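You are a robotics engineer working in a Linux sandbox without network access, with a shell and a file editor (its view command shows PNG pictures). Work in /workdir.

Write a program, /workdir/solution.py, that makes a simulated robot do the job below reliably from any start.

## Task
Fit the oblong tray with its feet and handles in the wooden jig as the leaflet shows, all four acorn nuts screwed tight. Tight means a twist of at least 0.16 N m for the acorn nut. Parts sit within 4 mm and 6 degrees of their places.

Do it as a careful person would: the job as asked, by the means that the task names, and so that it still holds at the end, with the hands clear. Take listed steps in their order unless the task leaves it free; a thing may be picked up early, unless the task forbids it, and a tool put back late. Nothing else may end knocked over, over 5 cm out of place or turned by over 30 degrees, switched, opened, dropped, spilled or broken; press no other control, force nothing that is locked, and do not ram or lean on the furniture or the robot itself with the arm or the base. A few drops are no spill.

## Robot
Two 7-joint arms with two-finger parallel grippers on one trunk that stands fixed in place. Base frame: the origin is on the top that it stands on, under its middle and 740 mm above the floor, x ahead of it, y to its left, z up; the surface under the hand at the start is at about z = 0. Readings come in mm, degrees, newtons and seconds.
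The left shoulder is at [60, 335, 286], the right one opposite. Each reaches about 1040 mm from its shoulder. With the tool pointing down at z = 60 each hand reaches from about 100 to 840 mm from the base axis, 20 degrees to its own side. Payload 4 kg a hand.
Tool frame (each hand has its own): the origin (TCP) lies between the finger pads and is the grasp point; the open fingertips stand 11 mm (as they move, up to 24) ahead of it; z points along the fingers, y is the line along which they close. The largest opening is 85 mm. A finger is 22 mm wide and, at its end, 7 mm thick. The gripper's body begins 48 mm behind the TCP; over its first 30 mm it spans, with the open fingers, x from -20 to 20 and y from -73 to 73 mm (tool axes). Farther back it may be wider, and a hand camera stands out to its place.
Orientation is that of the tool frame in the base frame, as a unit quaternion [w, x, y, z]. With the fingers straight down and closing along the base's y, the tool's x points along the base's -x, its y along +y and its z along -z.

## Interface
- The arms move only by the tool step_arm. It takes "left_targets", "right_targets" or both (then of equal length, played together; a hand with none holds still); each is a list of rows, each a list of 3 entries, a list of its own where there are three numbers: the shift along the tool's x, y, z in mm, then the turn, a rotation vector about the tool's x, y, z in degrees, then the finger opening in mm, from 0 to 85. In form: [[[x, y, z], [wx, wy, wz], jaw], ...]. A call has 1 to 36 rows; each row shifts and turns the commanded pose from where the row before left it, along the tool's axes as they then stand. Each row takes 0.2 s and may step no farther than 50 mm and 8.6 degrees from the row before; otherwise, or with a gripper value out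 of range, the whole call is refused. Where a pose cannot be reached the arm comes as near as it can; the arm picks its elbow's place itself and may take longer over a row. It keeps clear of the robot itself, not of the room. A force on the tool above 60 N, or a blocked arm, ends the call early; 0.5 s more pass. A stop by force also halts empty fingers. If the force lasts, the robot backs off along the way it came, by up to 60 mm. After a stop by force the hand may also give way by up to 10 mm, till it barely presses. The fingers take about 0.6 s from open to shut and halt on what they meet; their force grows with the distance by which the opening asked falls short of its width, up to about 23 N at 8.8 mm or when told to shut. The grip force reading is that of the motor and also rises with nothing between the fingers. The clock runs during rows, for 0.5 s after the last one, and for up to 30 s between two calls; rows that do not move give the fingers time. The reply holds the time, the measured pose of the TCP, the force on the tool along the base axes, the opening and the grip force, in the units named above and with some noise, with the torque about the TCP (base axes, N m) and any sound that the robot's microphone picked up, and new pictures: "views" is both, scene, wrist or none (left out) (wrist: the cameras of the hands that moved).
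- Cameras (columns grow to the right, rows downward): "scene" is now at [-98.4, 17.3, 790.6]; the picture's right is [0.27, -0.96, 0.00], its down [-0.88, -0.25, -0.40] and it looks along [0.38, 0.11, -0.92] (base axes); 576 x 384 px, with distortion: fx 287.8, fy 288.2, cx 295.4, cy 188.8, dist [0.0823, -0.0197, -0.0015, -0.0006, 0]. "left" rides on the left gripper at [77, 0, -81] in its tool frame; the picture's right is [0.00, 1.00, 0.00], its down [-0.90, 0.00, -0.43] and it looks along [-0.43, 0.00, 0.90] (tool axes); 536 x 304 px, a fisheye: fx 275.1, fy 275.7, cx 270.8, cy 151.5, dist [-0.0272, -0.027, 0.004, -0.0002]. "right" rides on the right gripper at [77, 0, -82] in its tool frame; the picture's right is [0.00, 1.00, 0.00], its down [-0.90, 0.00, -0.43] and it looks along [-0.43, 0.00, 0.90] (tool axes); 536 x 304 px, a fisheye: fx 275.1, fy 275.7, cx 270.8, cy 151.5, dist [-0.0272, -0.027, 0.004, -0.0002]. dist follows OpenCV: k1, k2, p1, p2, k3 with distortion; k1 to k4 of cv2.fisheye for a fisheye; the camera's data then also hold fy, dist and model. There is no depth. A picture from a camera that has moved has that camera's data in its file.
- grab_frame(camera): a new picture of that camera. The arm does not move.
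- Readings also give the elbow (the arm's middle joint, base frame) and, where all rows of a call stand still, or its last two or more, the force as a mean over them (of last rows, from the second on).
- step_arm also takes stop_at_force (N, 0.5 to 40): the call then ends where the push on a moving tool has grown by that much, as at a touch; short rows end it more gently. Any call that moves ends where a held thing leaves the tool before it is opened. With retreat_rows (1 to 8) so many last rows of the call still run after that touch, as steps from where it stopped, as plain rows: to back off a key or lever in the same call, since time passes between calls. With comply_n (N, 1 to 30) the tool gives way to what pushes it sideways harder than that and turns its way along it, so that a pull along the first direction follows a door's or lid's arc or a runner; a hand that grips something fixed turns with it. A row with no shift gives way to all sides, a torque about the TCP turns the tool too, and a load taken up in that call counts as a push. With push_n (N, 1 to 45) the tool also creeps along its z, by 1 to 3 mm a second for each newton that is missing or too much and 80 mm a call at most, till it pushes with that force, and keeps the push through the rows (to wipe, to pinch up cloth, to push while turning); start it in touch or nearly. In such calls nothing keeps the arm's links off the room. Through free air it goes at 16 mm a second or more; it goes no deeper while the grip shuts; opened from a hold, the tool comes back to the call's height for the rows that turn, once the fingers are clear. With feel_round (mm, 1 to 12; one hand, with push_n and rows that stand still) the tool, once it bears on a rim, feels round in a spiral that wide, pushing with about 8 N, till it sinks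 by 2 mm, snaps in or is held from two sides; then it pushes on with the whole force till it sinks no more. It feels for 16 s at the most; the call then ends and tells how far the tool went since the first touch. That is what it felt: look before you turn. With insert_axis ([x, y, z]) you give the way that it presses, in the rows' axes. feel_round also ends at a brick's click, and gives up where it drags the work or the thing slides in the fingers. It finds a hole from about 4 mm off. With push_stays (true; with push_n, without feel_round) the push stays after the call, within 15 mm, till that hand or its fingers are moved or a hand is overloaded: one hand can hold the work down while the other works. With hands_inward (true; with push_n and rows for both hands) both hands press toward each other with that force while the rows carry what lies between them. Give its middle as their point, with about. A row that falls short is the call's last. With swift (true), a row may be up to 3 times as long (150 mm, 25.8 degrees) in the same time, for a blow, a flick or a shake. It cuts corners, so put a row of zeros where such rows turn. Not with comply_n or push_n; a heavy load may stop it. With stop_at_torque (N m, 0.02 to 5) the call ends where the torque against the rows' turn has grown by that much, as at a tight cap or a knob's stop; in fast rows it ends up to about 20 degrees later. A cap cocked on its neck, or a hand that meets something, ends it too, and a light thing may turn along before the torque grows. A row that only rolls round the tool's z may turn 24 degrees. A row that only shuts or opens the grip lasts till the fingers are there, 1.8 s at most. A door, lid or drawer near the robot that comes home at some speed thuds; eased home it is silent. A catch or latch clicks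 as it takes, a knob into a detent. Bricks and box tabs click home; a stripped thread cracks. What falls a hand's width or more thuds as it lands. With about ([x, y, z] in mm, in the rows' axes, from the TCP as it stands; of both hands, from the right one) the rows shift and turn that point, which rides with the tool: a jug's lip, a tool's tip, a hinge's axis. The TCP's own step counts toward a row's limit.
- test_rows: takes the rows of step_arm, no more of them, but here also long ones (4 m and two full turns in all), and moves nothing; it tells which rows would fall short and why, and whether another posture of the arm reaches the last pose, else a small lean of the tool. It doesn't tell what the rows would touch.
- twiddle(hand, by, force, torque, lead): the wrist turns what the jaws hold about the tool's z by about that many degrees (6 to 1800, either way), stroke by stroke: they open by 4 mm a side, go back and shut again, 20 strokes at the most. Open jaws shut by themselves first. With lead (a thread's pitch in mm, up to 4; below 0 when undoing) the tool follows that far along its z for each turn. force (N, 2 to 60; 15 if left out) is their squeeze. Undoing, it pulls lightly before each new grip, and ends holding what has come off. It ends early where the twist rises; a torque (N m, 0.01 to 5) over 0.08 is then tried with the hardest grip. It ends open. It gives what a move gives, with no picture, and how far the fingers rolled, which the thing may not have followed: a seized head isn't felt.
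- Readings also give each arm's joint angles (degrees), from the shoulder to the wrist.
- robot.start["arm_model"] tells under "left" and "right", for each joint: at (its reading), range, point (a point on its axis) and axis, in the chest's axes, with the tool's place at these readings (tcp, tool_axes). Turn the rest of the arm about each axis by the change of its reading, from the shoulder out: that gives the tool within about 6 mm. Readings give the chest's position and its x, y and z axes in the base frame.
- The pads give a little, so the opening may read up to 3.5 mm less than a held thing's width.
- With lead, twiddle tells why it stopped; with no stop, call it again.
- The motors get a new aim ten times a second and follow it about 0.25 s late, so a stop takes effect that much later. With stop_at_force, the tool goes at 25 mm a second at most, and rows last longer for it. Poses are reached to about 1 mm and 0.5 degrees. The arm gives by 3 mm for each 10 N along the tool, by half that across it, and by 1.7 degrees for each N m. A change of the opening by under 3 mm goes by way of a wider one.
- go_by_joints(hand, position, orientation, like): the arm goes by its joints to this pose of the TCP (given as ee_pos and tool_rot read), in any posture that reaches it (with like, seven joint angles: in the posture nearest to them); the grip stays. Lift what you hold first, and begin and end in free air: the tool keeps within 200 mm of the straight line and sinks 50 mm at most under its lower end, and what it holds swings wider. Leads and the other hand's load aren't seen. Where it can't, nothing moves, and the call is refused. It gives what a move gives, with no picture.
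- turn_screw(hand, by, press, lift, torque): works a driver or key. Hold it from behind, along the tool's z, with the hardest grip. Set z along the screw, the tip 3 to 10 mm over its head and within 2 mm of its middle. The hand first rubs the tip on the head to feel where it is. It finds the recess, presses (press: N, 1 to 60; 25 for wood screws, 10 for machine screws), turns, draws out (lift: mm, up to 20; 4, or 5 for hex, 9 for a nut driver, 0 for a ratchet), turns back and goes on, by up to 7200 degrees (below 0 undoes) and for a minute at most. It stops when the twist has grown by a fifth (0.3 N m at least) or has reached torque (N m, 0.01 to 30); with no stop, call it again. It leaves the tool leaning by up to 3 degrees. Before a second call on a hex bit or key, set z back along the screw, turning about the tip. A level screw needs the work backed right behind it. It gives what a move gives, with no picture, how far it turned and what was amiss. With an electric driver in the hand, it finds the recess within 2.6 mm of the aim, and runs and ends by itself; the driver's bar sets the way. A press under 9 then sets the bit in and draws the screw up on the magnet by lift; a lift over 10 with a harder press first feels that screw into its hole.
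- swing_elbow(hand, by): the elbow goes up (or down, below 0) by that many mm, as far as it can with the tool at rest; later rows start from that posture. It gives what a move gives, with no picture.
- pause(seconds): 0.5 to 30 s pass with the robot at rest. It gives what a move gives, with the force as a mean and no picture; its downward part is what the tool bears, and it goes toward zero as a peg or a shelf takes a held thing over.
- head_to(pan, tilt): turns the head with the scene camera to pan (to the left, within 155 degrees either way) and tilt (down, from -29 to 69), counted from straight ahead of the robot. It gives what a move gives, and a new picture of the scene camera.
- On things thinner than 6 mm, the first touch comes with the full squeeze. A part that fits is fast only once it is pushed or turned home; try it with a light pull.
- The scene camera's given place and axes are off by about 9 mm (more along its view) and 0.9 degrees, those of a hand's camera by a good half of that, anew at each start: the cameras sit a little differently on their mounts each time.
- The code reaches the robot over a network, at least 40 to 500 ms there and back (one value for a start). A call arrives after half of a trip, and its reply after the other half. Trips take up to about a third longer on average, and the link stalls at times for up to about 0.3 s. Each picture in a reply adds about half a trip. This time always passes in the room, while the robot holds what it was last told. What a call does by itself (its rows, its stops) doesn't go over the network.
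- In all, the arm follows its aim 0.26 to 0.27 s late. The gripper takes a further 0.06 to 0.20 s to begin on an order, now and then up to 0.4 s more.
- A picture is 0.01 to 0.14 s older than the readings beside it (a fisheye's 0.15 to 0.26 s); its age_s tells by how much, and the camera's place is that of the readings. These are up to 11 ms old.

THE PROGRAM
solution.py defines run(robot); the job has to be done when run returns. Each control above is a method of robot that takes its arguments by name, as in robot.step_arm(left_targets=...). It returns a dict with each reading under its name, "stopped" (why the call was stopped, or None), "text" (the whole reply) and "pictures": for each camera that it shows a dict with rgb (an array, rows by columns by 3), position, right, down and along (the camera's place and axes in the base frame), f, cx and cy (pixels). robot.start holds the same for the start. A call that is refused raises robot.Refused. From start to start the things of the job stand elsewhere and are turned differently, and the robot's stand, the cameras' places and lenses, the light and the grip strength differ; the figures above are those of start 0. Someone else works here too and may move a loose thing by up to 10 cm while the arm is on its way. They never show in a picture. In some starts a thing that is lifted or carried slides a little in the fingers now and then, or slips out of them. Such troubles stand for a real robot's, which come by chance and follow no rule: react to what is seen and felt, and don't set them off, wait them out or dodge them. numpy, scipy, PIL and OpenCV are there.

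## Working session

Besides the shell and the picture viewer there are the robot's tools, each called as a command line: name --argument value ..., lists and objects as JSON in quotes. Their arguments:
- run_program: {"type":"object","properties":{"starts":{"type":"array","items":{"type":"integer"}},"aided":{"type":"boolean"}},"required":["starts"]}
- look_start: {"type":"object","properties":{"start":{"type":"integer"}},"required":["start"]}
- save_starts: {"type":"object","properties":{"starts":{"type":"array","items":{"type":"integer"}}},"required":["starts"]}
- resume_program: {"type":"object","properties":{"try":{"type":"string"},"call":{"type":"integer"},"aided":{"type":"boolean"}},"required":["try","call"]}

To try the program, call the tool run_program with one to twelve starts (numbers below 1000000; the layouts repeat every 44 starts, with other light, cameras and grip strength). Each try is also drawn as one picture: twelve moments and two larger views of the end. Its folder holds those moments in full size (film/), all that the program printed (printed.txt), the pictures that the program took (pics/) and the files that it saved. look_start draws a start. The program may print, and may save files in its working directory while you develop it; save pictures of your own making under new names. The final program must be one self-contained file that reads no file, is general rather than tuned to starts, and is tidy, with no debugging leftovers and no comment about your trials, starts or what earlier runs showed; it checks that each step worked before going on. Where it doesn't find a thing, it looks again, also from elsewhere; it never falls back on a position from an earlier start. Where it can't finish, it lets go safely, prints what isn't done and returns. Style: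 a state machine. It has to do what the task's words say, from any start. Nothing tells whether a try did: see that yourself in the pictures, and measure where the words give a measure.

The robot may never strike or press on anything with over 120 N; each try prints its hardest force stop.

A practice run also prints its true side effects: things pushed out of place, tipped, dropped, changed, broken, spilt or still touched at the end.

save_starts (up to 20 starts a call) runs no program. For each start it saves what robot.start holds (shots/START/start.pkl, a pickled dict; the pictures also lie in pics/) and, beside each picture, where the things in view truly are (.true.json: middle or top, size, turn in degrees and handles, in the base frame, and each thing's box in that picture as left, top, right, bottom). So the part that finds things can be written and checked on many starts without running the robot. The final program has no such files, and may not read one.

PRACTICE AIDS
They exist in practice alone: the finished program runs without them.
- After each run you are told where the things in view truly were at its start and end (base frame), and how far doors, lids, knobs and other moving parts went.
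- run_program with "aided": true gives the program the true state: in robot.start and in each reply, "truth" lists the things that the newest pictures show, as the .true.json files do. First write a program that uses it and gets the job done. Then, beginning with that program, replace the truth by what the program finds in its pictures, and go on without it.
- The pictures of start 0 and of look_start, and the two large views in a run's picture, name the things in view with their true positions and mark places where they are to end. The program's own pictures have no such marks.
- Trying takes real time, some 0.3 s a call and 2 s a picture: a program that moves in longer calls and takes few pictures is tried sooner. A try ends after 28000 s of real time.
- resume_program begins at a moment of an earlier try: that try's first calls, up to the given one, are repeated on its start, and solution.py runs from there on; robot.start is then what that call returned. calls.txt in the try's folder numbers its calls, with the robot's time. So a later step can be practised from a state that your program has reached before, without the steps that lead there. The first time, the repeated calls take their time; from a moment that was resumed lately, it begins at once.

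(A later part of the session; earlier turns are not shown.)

```bash
cd /workdir; cat src/d_view.py src/e_fit.py src/f_find.py
```

```text
# ---------------------------------------------------------------- pictures

TABLE_WOOD = vec(120, 91, 71)


class Lens:
    """A camera at the moment of a picture; `mount` is the twist that corrects its given place."""

    def __init__(self, picture, mount=np.zeros(6)):
        left, _, right = np.linalg.svd(np.array([picture[k] for k in ('right', 'down', 'along')], float).T)
        given = shift(*picture['position'])
        given[:3, :3] = left @ right
        self.pose = given @ shift(*mount[:3]) @ turn(*mount[3:])
        self.focal = vec(picture['f'], picture.get('fy', picture['f']))
        self.centre = vec(picture['cx'], picture['cy'])
        self.dist = np.r_[picture.get('dist', []), np.zeros(5)]
        self.fisheye = picture.get('model') == 'fisheye'
        self.height, self.width = picture['rgb'].shape[:2]

    def project(self, points):
        local = (np.asarray(points, float) - self.pose[:3, 3]) @ self.pose[:3, :3]
        k = self.dist
        if self.fisheye:
            radius = np.hypot(local[..., 0], local[..., 1]) + 1e-9
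            angle = np.minimum(np.arctan2(radius, local[..., 2]), 1.4)
            square = angle ** 2
            bent = angle * (1 + square * (k[0] + square * (k[1] + square * (k[2] + square * k[3]))))
            return local[..., :2] * (bent / radius)[..., None] * self.focal + self.centre
        depth = np.maximum(local[..., 2], np.hypot(local[..., 0], local[..., 1]) / 2 + 1e-9)
        x, y = local[..., 0] / depth, local[..., 1] / depth
        square = x * x + y * y
        gain = 1 + square * (k[0] + square * (k[1] + square * k[4]))
        bent = np.stack([x * gain + 2 * k[2] * x * y + k[3] * (square + 2 * x * x),
                         y * gain + 2 * k[3] * x * y + k[2] * (square + 2 * y * y)], -1)
        return bent * self.focal + self.centre

    def rays(self, pixels):
        flat = (np.asarray(pixels, float) - self.centre) / self.focal
        bent = np.linalg.norm(flat, axis=-1) + 1e-12
        k = self.dist
        terms = k[:4] if self.fisheye else k[[0, 1, 4]]
        plain = bent
        for _ in range(12):
            plain = bent / (1 + sum(term * plain ** (2 * n + 2) for n, term in enumerate(terms)))
        angle = plain if self.fisheye else np.arctan(plain)
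        local = np.concatenate([flat * (np.sin(angle) / bent)[..., None], np.cos(angle)[..., None]], -1)
        return local @ self.pose[:3, :3].T

    def on_level(self, pixels, z):
        """Where the pixels' rays meet the level plane at height z."""
        rays = self.rays(pixels)
        return self.pose[:3, 3] + rays * ((z - self.pose[2, 3]) / np.minimum(rays[..., 2], -1e-3))[..., None]


def ramp(values, start, end):
    return np.clip((values - start) / (end - start), 0, 1)


def table_colour(picture):
    """The colour of the table's wood: the reddest of the common colours in front of the robot."""
    colours = cv2.blur(picture['rgb'].astype(np.float32), (3, 3))[::3, ::3] + 1
    rows, columns = np.indices(colours.shape[:2]) * 3
    ground = Lens(picture).on_level(np.stack([columns, rows], -1), 0)
    hues = colours[..., 1:] / colours[..., :2]
    brown = (np.all((hues > 0.6) & (hues < 0.92), -1) & (colours[..., 0] > 45)
             & np.all(np.abs(ground[..., :2] - (350, 0)) < 480, -1))
    colours, hues = colours[brown], hues[brown]
    near = hues[:, 0] < np.percentile(hues[:, 0], 15) + 0.05
    for _ in range(6):
        near = np.all(np.abs(hues - np.median(hues[near], 0)) < 0.05, 1)
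    return colours[near].mean(0)


class View:
    """A picture, with its colours judged against the table's and with the robot masked out."""

    def __init__(self, picture, camera, balls, blocks):
        self.picture, self.camera = picture, camera
        self.smooth = cv2.GaussianBlur((picture['rgb'] * (TABLE_WOOD / camera.wood)).astype(np.float32), (0, 0), 0.6)
        self.contrasts = {}
        self.refocus()
        lens = self.lens
        hidden = np.zeros(self.smooth.shape[:2], np.uint8)
        if lens.fisheye:
            hidden[:] = 1
            cv2.circle(hidden, tuple(int(c) for c in lens.centre), int(0.97 * lens.focal[0]), 0, -1)
        sight = unit(balls[:, :3] - place(lens.pose))
        across = unit(np.cross(sight, (0.1, 0.2, 1.0)))
        angles = np.linspace(0, 2 * np.pi, 12, endpoint=False)[:, None]
        rims = balls[:, None, :3] + balls[:, None, 3:] * (across[:, None] * np.cos(angles)
                                                          + np.cross(sight, across)[:, None] * np.sin(angles))
        for points in list(rims[sight @ lens.pose[:3, 2] > 0.35]) + blocks:
            cv2.fillConvexPoly(hidden, cv2.convexHull(np.round(lens.project(points)).astype(np.int32)), 1)
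        self.clear = cv2.dilate(hidden, np.ones((3, 3), np.uint8)) == 0
        self.clear[[0, 1, -2, -1]] = self.clear[:, [0, 1, -2, -1]] = False

    def refocus(self):
        self.lens = Lens(self.picture, self.camera.mount)

    @cached_property
    def tones(self):
        """How much greener, bluer and lighter than the table each pixel is, as logarithms."""
        logs = np.log((self.smooth + 4) / (TABLE_WOOD + 4).astype(np.float32))
        return logs[..., 1] - logs[..., 0], logs[..., 2] - logs[..., 1], logs[..., 1]

    def likeness(self, stuff):
        """From 0 to 1 for each pixel: how much it looks like that stuff."""
        green, blue, light = self.tones
        if stuff == 'wood':
            return ramp(np.abs(green), 0.12, 0.07) * ramp(np.abs(blue), 0.16, 0.09)
        if stuff == 'pine':
            return ramp(green, 0.14, 0.09) * ramp(blue, -0.05, -0.11) * ramp(blue, -0.4, -0.3) * ramp(light, -0.1, 0.15)
        if stuff == 'steel':
            return ramp(green, 0.07, 0.13)
        if stuff == 'paper':
            return ramp(green, 0.08, 0.15) * ramp(light, 0.1, 0.45)
        if stuff == 'glare':
            return ramp(green, 0.06, 0.14) * ramp(light, 0.3, 0.5)
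        if stuff == 'speck':
            return ramp(np.hypot(np.maximum(green, 0), np.minimum(blue, 0)), 0.1, 0.26)
        if stuff == 'bare brass':
            return ramp(blue, -0.38, -0.58)
        return ramp(blue, -0.22, -0.46)     # brass

    def contrast(self, kind):
        """An image that is higher on that kind of thing than around it."""
        group = kind if kind in ('jig', 'tray', 'holes', 'leaflet') else 'part'
        if group not in self.contrasts:
            green, blue, light = self.tones
            if group == 'jig':
                image = self.smooth.mean(-1) / 80 * (1 - self.likeness('steel'))
            elif group == 'tray':
                image = np.maximum(ramp(green - blue, 0.08, 0.25), self.likeness('steel'))
            elif group == 'holes':
                image = ramp(green, 0.03, 0.2) + 0.6 * light
            elif group == 'leaflet':
                image = self.likeness('paper')
            else:
                image = np.maximum(self.likeness('brass'), self.likeness('glare'))
            self.contrasts[group] = image
        return self.contrasts[group]

    def sharpness(self, point):
        """Pixels for each mm at that point."""
        return self.lens.focal[0] / np.linalg.norm(point - place(self.lens.pose))

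    def sample(self, image, points):
        """The image at the points' pixels; 0 where they aren't to be seen."""
        pixels = self.lens.project(points).astype(np.float32)
        return cv2.remap((image * self.clear).astype(np.float32), pixels[..., 0], pixels[..., 1], cv2.INTER_LINEAR)


@dataclass
class Camera:
    wood: np.ndarray
    mount: np.ndarray = field(default_factory=lambda: np.zeros(6))


# ---------------------------------------------------------------- fitting a thing's edges to pictures

def ring(points):
    """The segments of a closed line."""
    return np.stack([points, np.roll(points, -1, 0)], 1)


def square(x, y, half_x, half_y, z):
    return box((x - half_x, x + half_x), (y - half_y, y + half_y), (z,))[[0, 1, 3, 2]]


# Edges other than the silhouette; seen from above, the thing lies to their right.
CREASES = {
    'jig': np.vstack([ring(square(0, 0, *JIG_HALF, JIG_EDGE))]
                     + [ring(square(x, y, POCKET_HALF, POCKET_HALF, JIG_EDGE - 0.5)[::-1]) for x, y in STUDS]),
    'holes': np.vstack([ring(lathe([(3.7, 1.5)], 16) + (x, y, 0)) for x, y in STUDS]),
    'leaflet': ring(sheet_points((-210, 210), (0, 265))[[0, 1, 3, 2]]),
}


def silhouette(kind, pose, eye):
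    """The outline of each convex piece as seen from the eye: its corners, and its walls of sight."""
    eye = carry(inverse(pose), eye)
    ahead = unit(middle(kind) - eye)
    across = unit(np.cross(ahead, (0.3, 0.4, 0.1)))
    axes = np.stack([across, np.cross(ahead, across)], 1)
    outlines = []
    for piece in SHAPES[kind]:
        flat = (piece - eye) @ axes / np.maximum((piece - eye) @ ahead, 1.0)[:, None]
        corners = piece[cv2.convexHull(flat.astype(np.float32), returnPoints=False)[:, 0]]
        outlines.append((corners, unit(np.cross(corners - eye, np.roll(corners, -1, 0) - eye))))
    return eye, outlines


def edge_points(kind, pose, lens):
    """Points along the edges that the lens sees, in the thing's frame, and the edges' directions."""
    if kind in CREASES:
        segments, outlines = CREASES[kind], []
    else:
        eye, outlines = silhouette(kind, pose, place(lens.pose))
        segments = np.vstack([ring(corners) for corners, _ in outlines])
    ends = lens.project(carry(pose, segments))
    run = np.r_[0, np.cumsum(np.linalg.norm(ends[:, 1] - ends[:, 0], axis=1))]
    spots = np.interp(np.linspace(0, run[-1], int(np.clip(run[-1] / 2, 30, 260)) + 2)[1:-1], run, np.arange(len(run)))
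    first, last = np.swapaxes(segments[spots.astype(int)], 0, 1)
    points, directions = first + (last - first) * (spots % 1)[:, None], unit(last - first)
    shown = np.ones(len(points), bool)
    for _, walls in outlines:
        shown &= np.min((points - eye) @ walls.T, 1) < 0.05
    return points[shown], directions[shown]


class Edges:
    """Where a view shows the edges of a thing that is about at the given pose, looked for within `reach` pixels."""

    def __init__(self, view, kind, pose, reach):
        self.view = view
        points, directions = edge_points(kind, pose, view.lens)
        pixels = view.lens.project(carry(pose, points))
        along = unit(view.lens.project(carry(pose, points + 0.1 * directions)) - pixels)
        outward = np.c_[along[:, 1], -along[:, 0]]
        offsets = np.arange(-reach - 2, reach + 2.1, 0.5)
        lines = (pixels[:, None] + outward[:, None] * offsets[:, None]).astype(np.float32)

        def across(image):
            return cv2.remap(image, lines[..., 0], lines[..., 1], cv2.INTER_CUBIC)

        inside = across(view.contrast(kind))
        clear = across(view.clear.astype(np.float32)) > 0.9
        fall = (inside[:, :-8] + inside[:, 2:-6] - inside[:, 6:-2] - inside[:, 8:]) / 2 * (clear[:, 1:-7] & clear[:, 7:-1])
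        colours = across(view.smooth)
        slope = np.linalg.norm(colours[:, 3:-5] - colours[:, 5:-3], axis=-1)
        offsets = offsets[4:-4]
        rough = np.argmax(fall * (1 - 0.3 * np.abs(offsets) / reach), 1)
        near = np.abs(offsets - offsets[rough, None]) < 1.1
        rows, best = np.arange(len(points)), np.clip(np.argmax(slope * near, 1), 1, len(offsets) - 2)
        before, peak, after = (slope[rows, best + k] for k in (-1, 0, 1))
        found = offsets[best] + np.clip(0.25 * (before - after) / np.minimum(before - 2 * peak + after, -1e-6), -0.5, 0.5)
        in_view = clear[:, len(offsets) // 2 + 1] & clear[:, len(offsets) // 2 + 7]
        good = in_view & (fall[rows, rough] > 0.15)
        self.points, self.outward = points[good], outward[good]
        self.pixels = (pixels + outward * found[:, None])[good]
        self.expected, self.total = np.count_nonzero(in_view), len(points)

    def misfit(self, pose):
        return np.sum((self.view.lens.project(carry(pose, self.points)) - self.pixels) * self.outward, 1)


def settle(measure, slack, reaches):
    """The numbers that bring a model's edges onto those seen; `slack` is how far each may be from zero.

    measure(numbers, reach) looks for the edges and returns their misfit as a function of the numbers.
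    """
    numbers, free = np.zeros(len(slack)), np.flatnonzero(slack)
    stiffness = np.diag(1 / np.asarray(slack, float)[free] ** 2)
    for reach in reaches:
        misfit = measure(numbers, reach)
        errors = misfit(numbers)
        slopes = np.stack([(misfit(numbers + 0.05 * np.eye(len(slack))[k]) - errors) / 0.05 for k in free], 1)
        step = np.zeros(len(free))
        for scale in reach * vec(1, 0.6, 0.4, 0.25, 0.25):
            weighted = slopes.T / (1 + ((errors + slopes @ step) / scale) ** 2)
            step = -np.linalg.solve(weighted @ slopes + stiffness, weighted @ errors + stiffness @ numbers[free])
        numbers[free] += step
    return numbers


@dataclass
class Fit:
    pose: np.ndarray
    match: float    # the share of the edges in view that the pictures bear out
    seen: float     # the share of all edges that are in view


def fit(kind, pose, views, slack, reaches=(5, 3, 2, 1.5), axes=np.eye(4), frames=None):
    """Refines a pose by a twist about the thing's middle, on the given axes.

    With `frames`, the pose is one in a moving frame, which stood at frames[k] for views[k].
    """
    pivot = shift(*carry(pose, middle(kind)))
    pivot[:3, :3] = axes[:3, :3]
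    frames = frames or [np.eye(4)] * len(views)

    def moved(twist):
        return pivot @ shift(*twist[:3]) @ turn(*twist[3:]) @ inverse(pivot) @ pose

    def measure(twist, reach):
        edges[:] = [Edges(view, kind, frame @ moved(twist), reach) for view, frame in zip(views, frames)]
        return misfit

    def misfit(twist):
        return np.concatenate([seen.misfit(frame @ moved(twist)) for seen, frame in zip(edges, frames)])

    edges = []
    twist = settle(measure, slack, reaches)
    expected = sum(seen.expected for seen in edges)
    return Fit(moved(twist), np.count_nonzero(np.abs(misfit(twist)) < 1) / max(expected, 1),
               expected / sum(seen.total for seen in edges))


def calibrate(jig, views):
    """Refines the jig's pose and the mounts of the views' cameras together; returns the pose and each view's match."""
    cameras = list({id(view.camera): view.camera for view in views}.values())
    mounts = np.array([camera.mount for camera in cameras])

    def apply(numbers):
        for camera, mount in zip(cameras, mounts + numbers[3:].reshape(-1, 6)):
            camera.mount = mount
        for view in views:
            view.refocus()
        return nudged(jig, vec(*numbers[:2], 0, 0, 0, numbers[2]))

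    def measure(numbers, reach):
        pose = apply(numbers)
        edges[:] = [Edges(view, 'jig', pose, reach) for view in views]
        return misfit

    def misfit(numbers):
        pose = apply(numbers)
        return np.concatenate([seen.misfit(pose) for seen in edges])

    edges = []
    pose = apply(settle(measure, np.r_[30, 30, 5, [4, 4, 4, 0.4, 0.4, 0.4] * len(cameras)], (22, 16, 10, 6, 3, 2, 1.5, 1.5)))
    return pose, [np.count_nonzero(np.abs(seen.misfit(pose)) < 1) / max(seen.expected, 1) for seen in edges]


# ---------------------------------------------------------------- finding the large things

CELL = 8.0
FLOOR_PLAN = np.stack(np.meshgrid(np.arange(-400, 1400, CELL), np.arange(-1000, 1000, CELL), indexing='ij'), -1)
BORDER = 36     # cells
FLAT = vec(20, 20, 0, 0, 0, 6)      # the slack of a thing that rests on a level surface


def frame_points(half_x, half_y, z, count=9):
    steps = np.linspace(-1, 1, count)
    return np.vstack([box(half_x * steps, (-half_y, half_y), (z,)), box((-half_x, half_x), half_y * steps[1:-1], (z,))])


# What each thing looks like: kinds of stuff, and the points where each shows.
LOOKS = {
    'jig': [('pine', frame_points(125, 70, JIG_TOP)), ('pine', frame_points(70, 35, JIG_TOP, 5)),
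            ('wood', frame_points(152, 97, JIG_TOP))],
    'tray': [('steel', oval(136, 86, 20, 32)), ('steel', oval(90, 50, 20, 16)), ('wood', oval(168, 118, 20, 32))],
    'leaflet': [('paper', sheet_points(np.linspace(-170, 170, 7), (70, 130, 190, 250))),
                ('paper', np.vstack([sheet_points(np.linspace(-196, 196, 9), (12,)), sheet_points((-196, 196), (70, 130))])),
                ('wood', box(np.linspace(-196, 196, 9), (-112,), (0,))),
                ('wood', np.vstack([sheet_points((-228, 228), (12, 70)), box((-240, 240), (-90, -50), (0,))]))],
}


def floor_plan(view, image, z):
    return view.sample(image, np.dstack([FLOOR_PLAN, np.full(FLOOR_PLAN.shape[:2], z)]))


def cells_near(centre, radius):
    return np.linalg.norm(FLOOR_PLAN - centre[:2], axis=-1) < radius


def plan_value(plan, points):
    cells = np.round((np.asarray(points)[..., :2] - FLOOR_PLAN[0, 0]) / CELL)
    cells = np.clip(cells, 0, vec(*plan.shape) - 1).astype(int)
    return plan[cells[..., 0], cells[..., 1]]


def find_table(view):
    """For each cell of the floor plan, how far it lies inside the edge of the table that the robot stands on."""
    wood = (floor_plan(view, view.likeness('wood'), 0) > 0.5).astype(np.uint8)
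    _, patches = cv2.connectedComponents(cv2.morphologyEx(wood, cv2.MORPH_OPEN, np.ones((4, 4), np.uint8)))
    ours = np.isin(patches, patches[cells_near(vec(300, 0), 560)]) & (patches > 0)
    top = np.zeros_like(wood)
    cv2.fillConvexPoly(top, cv2.convexHull(np.argwhere(ours)[:, ::-1].astype(np.int32)), 1)
    top[[0, -1]] = top[:, [0, -1]] = 0
    return cv2.distanceTransform(top, cv2.DIST_L2, 5) * CELL


def search(view, kind, allowed):
    """Where, among the allowed cells, the view looks most like that thing standing on the table; None if nowhere."""
    plans = {(stuff, z): np.pad(floor_plan(view, view.likeness(stuff) - 0.4, z), BORDER) + 0.4
             for stuff, z in {(stuff, z) for stuff, points in LOOKS[kind] for z in points[:, 2]}}
    (top, left), (bottom, right) = np.argwhere(allowed).min(0), np.argwhere(allowed).max(0) + 1
    best, pose = 0.15, None
    for yaw in range(0, 360 if kind == 'leaflet' else 180, 5):
        scores = allowed[top:bottom, left:right].astype(np.float32)
        for stuff, points in LOOKS[kind]:
            cells = np.round(carry(turn(z=yaw), points)[:, :2] / CELL).astype(int) + BORDER
            scores *= sum(plans[stuff, z][top + i:bottom + i, left + j:right + j]
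                          for (i, j), z in zip(cells, points[:, 2])) / len(points)
        scores = cv2.blur(scores, (3, 3))
        row, column = np.unravel_index(np.argmax(scores), scores.shape)
        if scores[row, column] > best:
            best, pose = scores[row, column], upright(*FLOOR_PLAN[top + row, left + column], 0, yaw)
    if pose is None:
        return None
    return fit(kind, pose, [view], FLAT, (14, 8, 5, 3, 2, 1.5) if view.lens.fisheye else (6, 4, 3, 2, 1.5))


def find_wall(view, jig, leaflet):
    """The table's edge behind the leaflet, where the wall stands: a pose whose y points into the wall."""
    yaw = yaw_of(jig) + 90 * round(wrapped(yaw_of(leaflet) - yaw_of(jig)) / 90)
    along = upright(*place(leaflet), yaw)
    depths = np.arange(40, 400, 4.0)
    points = carry(along, np.stack(np.meshgrid(np.arange(-800, 800, 8.0), depths, [0.0]), -1)[:, :, 0])
    wood = view.sample(view.likeness('wood'), points)
    other = view.sample(1 - view.likeness('wood'), points)
    edge = along @ shift(y=depths[2:-2][np.argmax(np.sum(wood[:-4] * other[4:], 1))])
    return edge @ shift(y=max(0, np.max(carry(inverse(edge), list(SHOULDER.values()))[:, 1]) + 75))


def behind_leaflet(leaflet, eye, points):
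    """Whether the leaflet hides the points from the eye."""
    sheet = inverse(leaflet @ SHEET)
    eye, points = carry(sheet, eye), carry(sheet, points)
    share = eye[1] / (eye[1] - points[..., 1] + 1e-9)
    crossing = eye + (points - eye) * share[..., None]
    return ((share > 0) & (share < 1.02) & np.all(np.abs(crossing[..., [0, 2]]) < SHEET_HALF + 12, -1)
            | (np.abs(points[..., 0]) < SHEET_HALF[0] + 12) & (points[..., 1] > 0) & (points[..., 2] > -SHEET_HALF[1]))
```

```bash
cd /workdir; cat src/g_bench.py src/h_plan.py src/i_arm.py
```

```text
# ---------------------------------------------------------------- what stands where

def block(low, high, frame=np.eye(4)):
    """A box, as the pose of its middle and its half sizes."""
    low, high = vec(*low), vec(*high)
    return frame @ shift(*(low + high) / 2), (high - low) / 2


def rim_block(first, last):
    run = last - first
    half = np.linalg.norm(run) / 2
    frame = upright(*(first + last) / 2, np.degrees(np.arctan2(run[1], run[0]))) @ turn(x=30)
    return block((-half, -1.5, -13), (half, 1.5, 13), frame)


# What the arms keep clear of, with a margin round the leaflet and before the wall.
BLOCKS = {
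    'foot': [block((-11.5, -11.5, 0), (11.5, 11.5, 31.5)), block((-3, -3, 31), (3, 3, 47.5))],
    'nut': [block((-11, -11, 0), (11, 11, 29))],
    'handle': [block((-10, -62, 0), (10, 62, 3.5)), block((-5, -24, 0), (5, 24, 51))],
    'tray': [block((-120, -75, 0), (120, 75, 3))] + [rim_block(*ends) for ends in ring(oval(143, 93.5, 12, 20))],
    'jig': [block((-JIG_HALF[0], -JIG_HALF[1], 0), (*JIG_HALF, JIG_TOP))],
    'leaflet': [block((-228, -14, -150), (228, 40, 165), SHEET), block((-228, 0, 0), (228, 110, 200))],
    'wall': [block((-2000, 5, 0), (2000, 500, 2000))],
    'table': [block((-2000, -2000, -100), (2000, 2000, -2))],
}


@dataclass(eq=False)
class Thing:
    kind: str
    pose: np.ndarray
    quality: float = 0.0    # how well it has been seen
    tries: int = 0          # how often picking it up has failed
    set_aside: bool = False


@dataclass(eq=False)
class Slot:
    """A part's place in the assembly."""
    kind: str
    pose: np.ndarray
    name: str
    filled: bool = False
    tight: bool = False
    tries: int = 0

    @property
    def done(self):
        return self.filled and (self.tight or self.kind != 'nut')


SEAT_HEIGHT = {'foot': POCKET_FLOOR, 'tray': 43.0, 'handle': 46.0, 'nut': 49.7}
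SYMMETRY = {'foot': 90, 'tray': 180, 'handle': 180, 'nut': 30}
TRAY_FLOOR = 3.0


def slots_of(jig):
    """The assembly's places, in the leaflet's order."""
    spots = {'foot': STUDS, 'tray': [(0, 0)], 'handle': [(STUD_X, 0), (-STUD_X, 0)], 'nut': STUDS}
    return [Slot(kind, jig @ shift(x, y, SEAT_HEIGHT[kind]), f'{kind} {number}' if kind != 'tray' else kind)
            for kind in spots for number, (x, y) in enumerate(spots[kind], 1)]


def tray_radius(tray, points):
    """Under 1 for points above or below the tray, 1 at its rim."""
    return np.sum((carry(inverse(tray), points)[..., :2] / (150, 100)) ** 4, -1) ** 0.25


@dataclass
class Bench:
    top: np.ndarray     # for each cell of the floor plan, how far it lies inside the table's edge
    jig: np.ndarray
    leaflet: np.ndarray
    wall: np.ndarray
    loose: list = field(default_factory=list)
    slots: list = field(default_factory=list)
    doubt: float = 0.0  # how far the leaflet may be from where it seems

    def parts(self, kind=None):
        """The parts whose places are known, loose or fitted."""
        return [part for part in self.loose + [slot for slot in self.slots if slot.filled] if kind in (None, part.kind)]

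    def blocks(self, without=()):
        things = [('table', np.eye(4)), ('wall', self.wall), ('leaflet', self.leaflet), ('jig', self.jig)]
        things += [(part.kind, part.pose) for part in self.parts() if part not in without]
        poses, halves = zip(*[(pose @ frame, half + self.doubt * (kind == 'leaflet'))
                              for kind, pose in things for frame, half in BLOCKS[kind]])
        return np.array(poses), np.array(halves)

    def level(self, points):
        """The height of what a small part would rest on at these points."""
        on_jig = np.all(np.abs(carry(inverse(self.jig), points)[..., :2]) < JIG_HALF, -1)
        heights = np.where(on_jig, JIG_TOP, 0.0)
        for tray in self.parts('tray'):
            heights = np.where(tray_radius(tray.pose, points) < 0.95, tray.pose[2, 3] + TRAY_FLOOR, heights)
        return heights


# ---------------------------------------------------------------- planning the arms' ways

CAMERA = shift(77, 0, -81.5) @ turn(y=-25.5)    # in the tool frame; it looks along its z
CLUTTER = 68.0      # whatever lies about unseen is lower than this


def stance_of(side, tool):
    """A tool pose in terms that blend well: the wrist's bearing and distance, the tool's height, spin and lean."""
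    reach = wrist_of(tool) - SHOULDER[side]
    bearing = np.degrees(np.arctan2(reach[1], reach[0]))
    *_, z, w = Rotation.from_matrix((tool @ DOWN)[:3, :3]).as_quat()
    yaw = 2 * np.degrees(np.arctan2(z, w))
    lean = twist_between(np.eye(4), turn(z=-yaw) @ tool @ DOWN)[3:5]
    roll = 180 - posture(side, tool)[0][6]
    return vec(bearing, np.hypot(*reach[:2]), tool[2, 3], roll + wrapped(OUTWARD[side] * (yaw - bearing) - roll), *lean)


def tools_at(side, stances):
    """The tool poses for stances, with the wrist kept within the arm's span."""
    bearing, distance, height, spin = stances.T[:4]
    axes = (Rotation.from_euler('z', bearing + OUTWARD[side] * spin, degrees=True)
            * Rotation.from_rotvec(np.c_[stances[:, 4:], 0 * spin], degrees=True)).as_matrix() @ DOWN[:3, :3]
    rise = height - HAND * axes[:, 2, 2] - SHOULDER[side][2]
    distance = np.clip(distance, *(np.sqrt(np.maximum(span ** 2 - rise ** 2, 0)) for span in SPAN))
    reach = np.c_[distance * np.cos(np.radians(bearing)), distance * np.sin(np.radians(bearing)), rise]
    tools = np.tile(np.eye(4), (len(stances), 1, 1))
    tools[:, :3, :3], tools[:, :3, 3] = axes, SHOULDER[side] + reach + HAND * axes[:, :, 2]
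    return tools


def travelled(tools):
    """How far along a way each of its poses lies, in rows at full speed."""
    steps = np.linalg.norm(np.diff(tools[:, :3, 3], axis=0), axis=1)
    turns = Rotation.from_matrix(tools[1:, :3, :3] @ np.swapaxes(tools[:-1, :3, :3], 1, 2)).magnitude()
    return np.r_[0, np.cumsum(np.maximum(steps / 42, np.degrees(turns) / 7.6))]


def sweep(side, stances, pace):
    """Tool poses from the first stance by way of the others, `pace` rows apart."""
    way = [stances[0]]
    for start, end in zip(stances, stances[1:]):
        shares = np.linspace(0, 1, 25)
        run = travelled(tools_at(side, start + (end - start) * shares[:, None]))
        shares = np.interp(np.linspace(0, run[-1], int(np.ceil(run[-1] / pace - 0.01)) + 1), run, shares)
        way += list(start + (end - start) * shares[1:, None])
    return tools_at(side, np.array(way))


def swing(tools, tool):
    """The cost of the turn from one tool pose to each of the others."""
    return 0.15 * Rotation.from_matrix(tools[:, :3, :3] @ tool[:3, :3].T).magnitude()


def strain(side, tools):
    """How near the poses bring the arm to its limits: 0 when at ease, infinite when beyond them."""
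    joints = posture(side, tools)[0]
    spare = np.minimum(joints - JOINT_LOW, JOINT_HIGH - joints)[..., [0, 1, 4, 5, 6]].min(-1)
    span = np.linalg.norm(wrist_of(tools) - SHOULDER[side], axis=-1)
    spare = np.minimum(spare, np.minimum(span - SPAN[0], SPAN[1] - span) + 0.01)
    return np.where(spare < 0, np.inf, ramp(spare, 30, 0) ** 2)


@lru_cache(maxsize=None)
def part_balls(kind):
    return np.vstack([carry_balls(frame, balls_in(np.array([-half, half])))
                      for frame, half in ([block((-140, -92, 0), (140, 92, 24))] if kind == 'tray' else BLOCKS[kind])])


class Space:
    """The room that one arm has to move in."""

    def __init__(self, side, blocks, robot_balls):
        self.side, self.robot_balls = side, robot_balls
        self.frames, self.halves = blocks

    def to_blocks(self, balls, chosen=slice(None), skim=False):
        """From each ball to each block; with `skim`, a fingertip that stays above a block counts as well clear of it."""
        frames, halves = self.frames[chosen], self.halves[chosen]
        axes, radii = frames[:, :3, :3], balls[..., 3:]
        local = (balls[..., :3] @ np.hstack(axes)).reshape(balls.shape[:-1] + (-1, 3)) - (frames[:, None, :3, 3] @ axes)[:, 0]
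        beyond = np.maximum(np.abs(local) - halves, 0)
        distances = np.sqrt(np.einsum('...k,...k', beyond, beyond)) - radii
        return distances + 9 * ((beyond[..., 2] > radii + 0.5) & (radii < 5)) if skim else distances

    def room(self, tools, balls, skim=False):
        """For each tool pose, the least distance from the arm, with these balls on its tool, to anything else."""
        hand = carry_balls(tools, balls)
        links = link_balls(self.side, posture(self.side, tools)[1], wrist_of(tools))
        near = self.to_blocks(np.c_[tools[:, :3, 3], np.full(len(tools), 280)]).min(0) < 0
        large = self.halves.max(1) > 150
        outer = np.concatenate([hand, links[:, 9:]], 1)
        between = cdist(outer[..., :3].reshape(-1, 3), self.robot_balls[:, :3]) - self.robot_balls[:, 3]
        return np.min([self.to_blocks(hand, near | large, skim).min((1, 2)), self.to_blocks(links[:, 3:], large).min((1, 2)),
                       np.min(between.min(1).reshape(outer.shape[:2]) - outer[..., 3], 1)], 0)

    def cost(self, stops, balls):
        """How awkward each candidate is, infinite if it can't be done; stops[n, k] is its k-th pose."""
        costs = strain(self.side, stops).max(1)
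        able = np.isfinite(costs)
        if able.any():
            room = self.room(stops[able].reshape(-1, 4, 4), balls, skim=True).reshape(-1, stops.shape[1]).min(1)
            costs[able] += np.where(room < 0.5, np.inf, 3 * ramp(room, 9, 0) ** 2)
        return costs

    def passable(self, stances, balls, needed):
        tools = sweep(self.side, stances, 0.3)
        joints = posture(self.side, tools)[0]
        low, high = np.minimum(JOINT_LOW - 3, joints[0] - 1), np.maximum(JOINT_HIGH + 3, joints[0] + 1)
        return (np.all((joints > low) & (joints < high)) and np.all(np.abs(np.diff(joints, axis=0)) < 25)
                and self.room(tools, balls).min() > needed)

    def routes(self, start, end, balls, level=False):
        """Free ways between two tool poses as stances, the plainest first: up, across and down; `level` keeps the lean."""
        ends = [stance_of(self.side, tool) for tool in (start, end)]
        lowest = [np.min(carry_balls(tool, balls) @ (0, 0, 1, -1)) for tool in (start, end)]
        rooms = self.room(np.array([start, end]), balls)
        for lift in (0, 45, 110, 200, 300):
            first, last = (stance + (0, 0, max(0, CLUTTER + lift - low), 0, 0, 0) for stance, low in zip(ends, lowest))
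            if not all(self.passable(leg, balls, min(0.5, room - 1.5))
                       for leg, room in zip(([ends[0], first], [ends[1], last]), rooms)):
                return
            tops = self.room(tools_at(self.side, np.array([first, last])), balls)
            for distance in (None, 420, 560, 330):
                detour = [vec(stance[0], distance, *stance[2:4], *stance[4:] * level) for stance in (first, last) if distance]
                if self.passable([first, *detour, last], balls, np.clip(tops.min() - 1, min(1, rooms[0] - 1.5), 8)):
                    yield [ends[0], first, *detour, last, ends[1]]


def viewpoints(target, distances, yaws, elevations=(64.5, 52, 77, 40)):
    """Tool poses whose camera looks at the target, and how far each is from the first choices."""
    choices = list(itertools.product(enumerate(distances), enumerate(elevations), yaws))
    tools = [shift(*target) @ turn(z=yaw) @ turn(y=elevation - 90) @ DOWN @ shift(z=-distance) @ inverse(CAMERA)
             for (_, distance), (_, elevation), yaw in choices]
    return np.array(tools), np.array([0.8 * far + 0.5 * steep for (far, _), (steep, _), _ in choices])


# ---------------------------------------------------------------- moving the arms

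class Mishap(Exception):
    """A step that didn't work out; its text says why."""


class NoWay(Mishap):
    """An arm can't get somewhere; it hasn't set out."""


@dataclass
class Load:
    """A part in the fingers."""
    kind: str
    pose: np.ndarray    # in the tool frame
    width: float


def line(start, end, step, turn_step=7.6):
    """Poses on the straight way to the end, at most `step` and `turn_step` apart."""
    distance, angle = gap(start, end)
    count = int(np.ceil(max(distance / step, angle / turn_step, 1e-3)))
    twist = twist_between(start, end)
    return [nudged(start, twist * (n + 1) / count) for n in range(count)]


def rows_of(start, poses, jaws):
    rows = []
    for before, after, jaw in zip([start, *poses], poses, jaws):
        twist = twist_between(np.eye(4), inverse(before) @ after).round(4)
        rows.append([twist[:3].tolist(), twist[3:].tolist(), float(jaw)])
    return rows


class Arm:
    """One arm: `aim` is where it settles for what it was last told, `load` the part in its fingers."""

    def __init__(self, rig, side):
        self.rig, self.side = rig, side
        self.aim, self.jaw, self.load = self.tool, min(self.width, OPEN), None
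        self.samples = 0
        self.home = upright(340, 260 * OUTWARD[side], 450, 180) @ DOWN

    def read(self, name):
        return self.rig.reading[f'{self.side}_{name}']

    @property
    def tool(self):
        w, *xyz = self.read('tool_rot')
        pose = shift(*self.read('ee_pos'))
        pose[:3, :3] = Rotation.from_quat([*xyz, w]).as_matrix()
        return pose

    @property
    def width(self):
        return float(np.clip(self.read('gripper_width'), 0, OPEN))

    def tool_balls(self, jaw=None):
        """Balls on the tool: the hand and what it holds."""
        balls = hand_balls(round(self.width if jaw is None else jaw))
        return np.vstack([balls, carry_balls(self.load.pose, part_balls(self.load.kind))]) if self.load else balls

    @property
    def resting(self):
        return gap(self.aim, self.home)[0] < 30

    @property
    def holding(self):
        return self.load is not None and self.width > max(0.35 * self.load.width, self.load.width - 12)

    def links(self):
        return link_balls(self.side, vec(*self.read('elbow')), wrist_of(self.tool))

    def resume(self):
        """Takes up the measured pose as the aim, after a call that didn't end where it was told."""
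        self.aim, self.samples = self.tool, 0

    def play(self, poses, jaws=None, **options):
        """Runs through the poses, a row each; returns why it stopped early, or None."""
        jaws = [self.jaw] * len(poses) if jaws is None else jaws
        for first in range(0, len(poses), 36):
            chunk = poses[first:first + 36]
            rows = rows_of(self.aim, chunk, jaws[first:])
            reply = self.rig.call('step_arm', **{f'{self.side}_targets': rows}, **options)
            distance, angle = gap(self.aim, chunk[-1])
            self.aim, self.jaw = chunk[-1], rows[-1][2]
            short = any('out of reach' in key for key in reply)
            if reply['stopped'] or short or 'push_n' in options:
                self.resume()
                if self.load and not self.holding:
                    raise Mishap(f'the {self.load.kind} has slipped out of the fingers')
                return reply['stopped'] or ('out of reach' if short else None)
            self.samples = 1 if distance > 45 or angle > 15 else min(self.samples + 1, 3)
        self.aim = nudged(self.aim, twist_between(self.aim, self.tool) / self.samples)
        return None

    def glide(self, end, step=20.0, **options):
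        return self.play(line(self.aim, end, step, min(7.6, step / 2)), **options)

    def move(self, end, step=20.0, **options):
        """A glide that has to get to its end."""
        stop = self.glide(end, step, **options)
        if stop:
            raise Mishap(f'the {self.side} arm was stopped: {stop}')

    def grip(self, jaw):
        self.rig.call('step_arm', **{f'{self.side}_targets': rows_of(self.aim, [self.aim], [jaw])})
        self.jaw = jaw

    def manages(self, poses):
        """Whether the robot itself expects to follow these poses."""
        poses = poses[::-1][::(len(poses) - 1) // 36 + 1][::-1]
        reply = self.rig.call('test_rows', **{f'{self.side}_targets': rows_of(self.aim, poses, [self.jaw] * 36)})
        return not any('fall short' in key for key in reply)

    def raise_elbow(self):
        """Brings the elbow back to the top of its swing, where the plans expect it."""
        best = posture(self.side, self.tool)[1]
        if np.linalg.norm(best - self.read('elbow')) > 60:
            self.rig.call('swing_elbow', hand=self.side, by=float(best[2] - self.read('elbow')[2]))

    def unwind(self):
        """From any posture in free air: up, and by the joints to the resting place."""
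        stance = stance_of(self.side, self.tool)
        self.glide(tools_at(self.side, np.array([[*stance[:2], max(stance[2], 380), *stance[3:]]]))[0], 35)
        x, y, z, w = Rotation.from_matrix(self.home[:3, :3]).as_quat().tolist()
        self.rig.call('go_by_joints', hand=self.side, position=place(self.home).tolist(), orientation=[w, x, y, z],
                      like=posture(self.side, self.home)[0].tolist())
        self.resume()


class Rig:
    """The link to the robot: its latest readings, its arms and its cameras."""

    def __init__(self, robot):
        self.robot, self.reading = robot, dict(robot.start)
        self.arms = [Arm(self, side) for side in SIDES]
        self.cameras = {name: Camera(table_colour(picture)) for name, picture in robot.start['pictures'].items()}

    def call(self, control, **arguments):
        try:
            reply = getattr(self.robot, control)(**arguments)
        except self.robot.Refused as refusal:
            raise Mishap(f'{control} was refused: {refusal}') from refusal
        self.reading.update(reply)
        return reply

    def other(self, arm):
        return self.arms[arm is self.arms[0]]

    def view_of(self, name, picture):
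        balls, blocks = [TRUNK], []
        for arm in self.arms:
            balls.append(arm.links())
            if arm.side == name:
                blocks = [carry(arm.tool, corners) for corners in finger_blocks(arm.width)]
            else:
                balls.append(carry_balls(arm.tool, hand_balls(round(arm.width))))
        return View(picture, self.cameras[name], np.vstack(balls), blocks)

    def look(self, name):
        """A new view from that camera, once the arms have come to rest."""
        self.call('pause', seconds=0.7)
        return self.view_of(name, self.call('grab_frame', camera=name)['pictures'][name])
```

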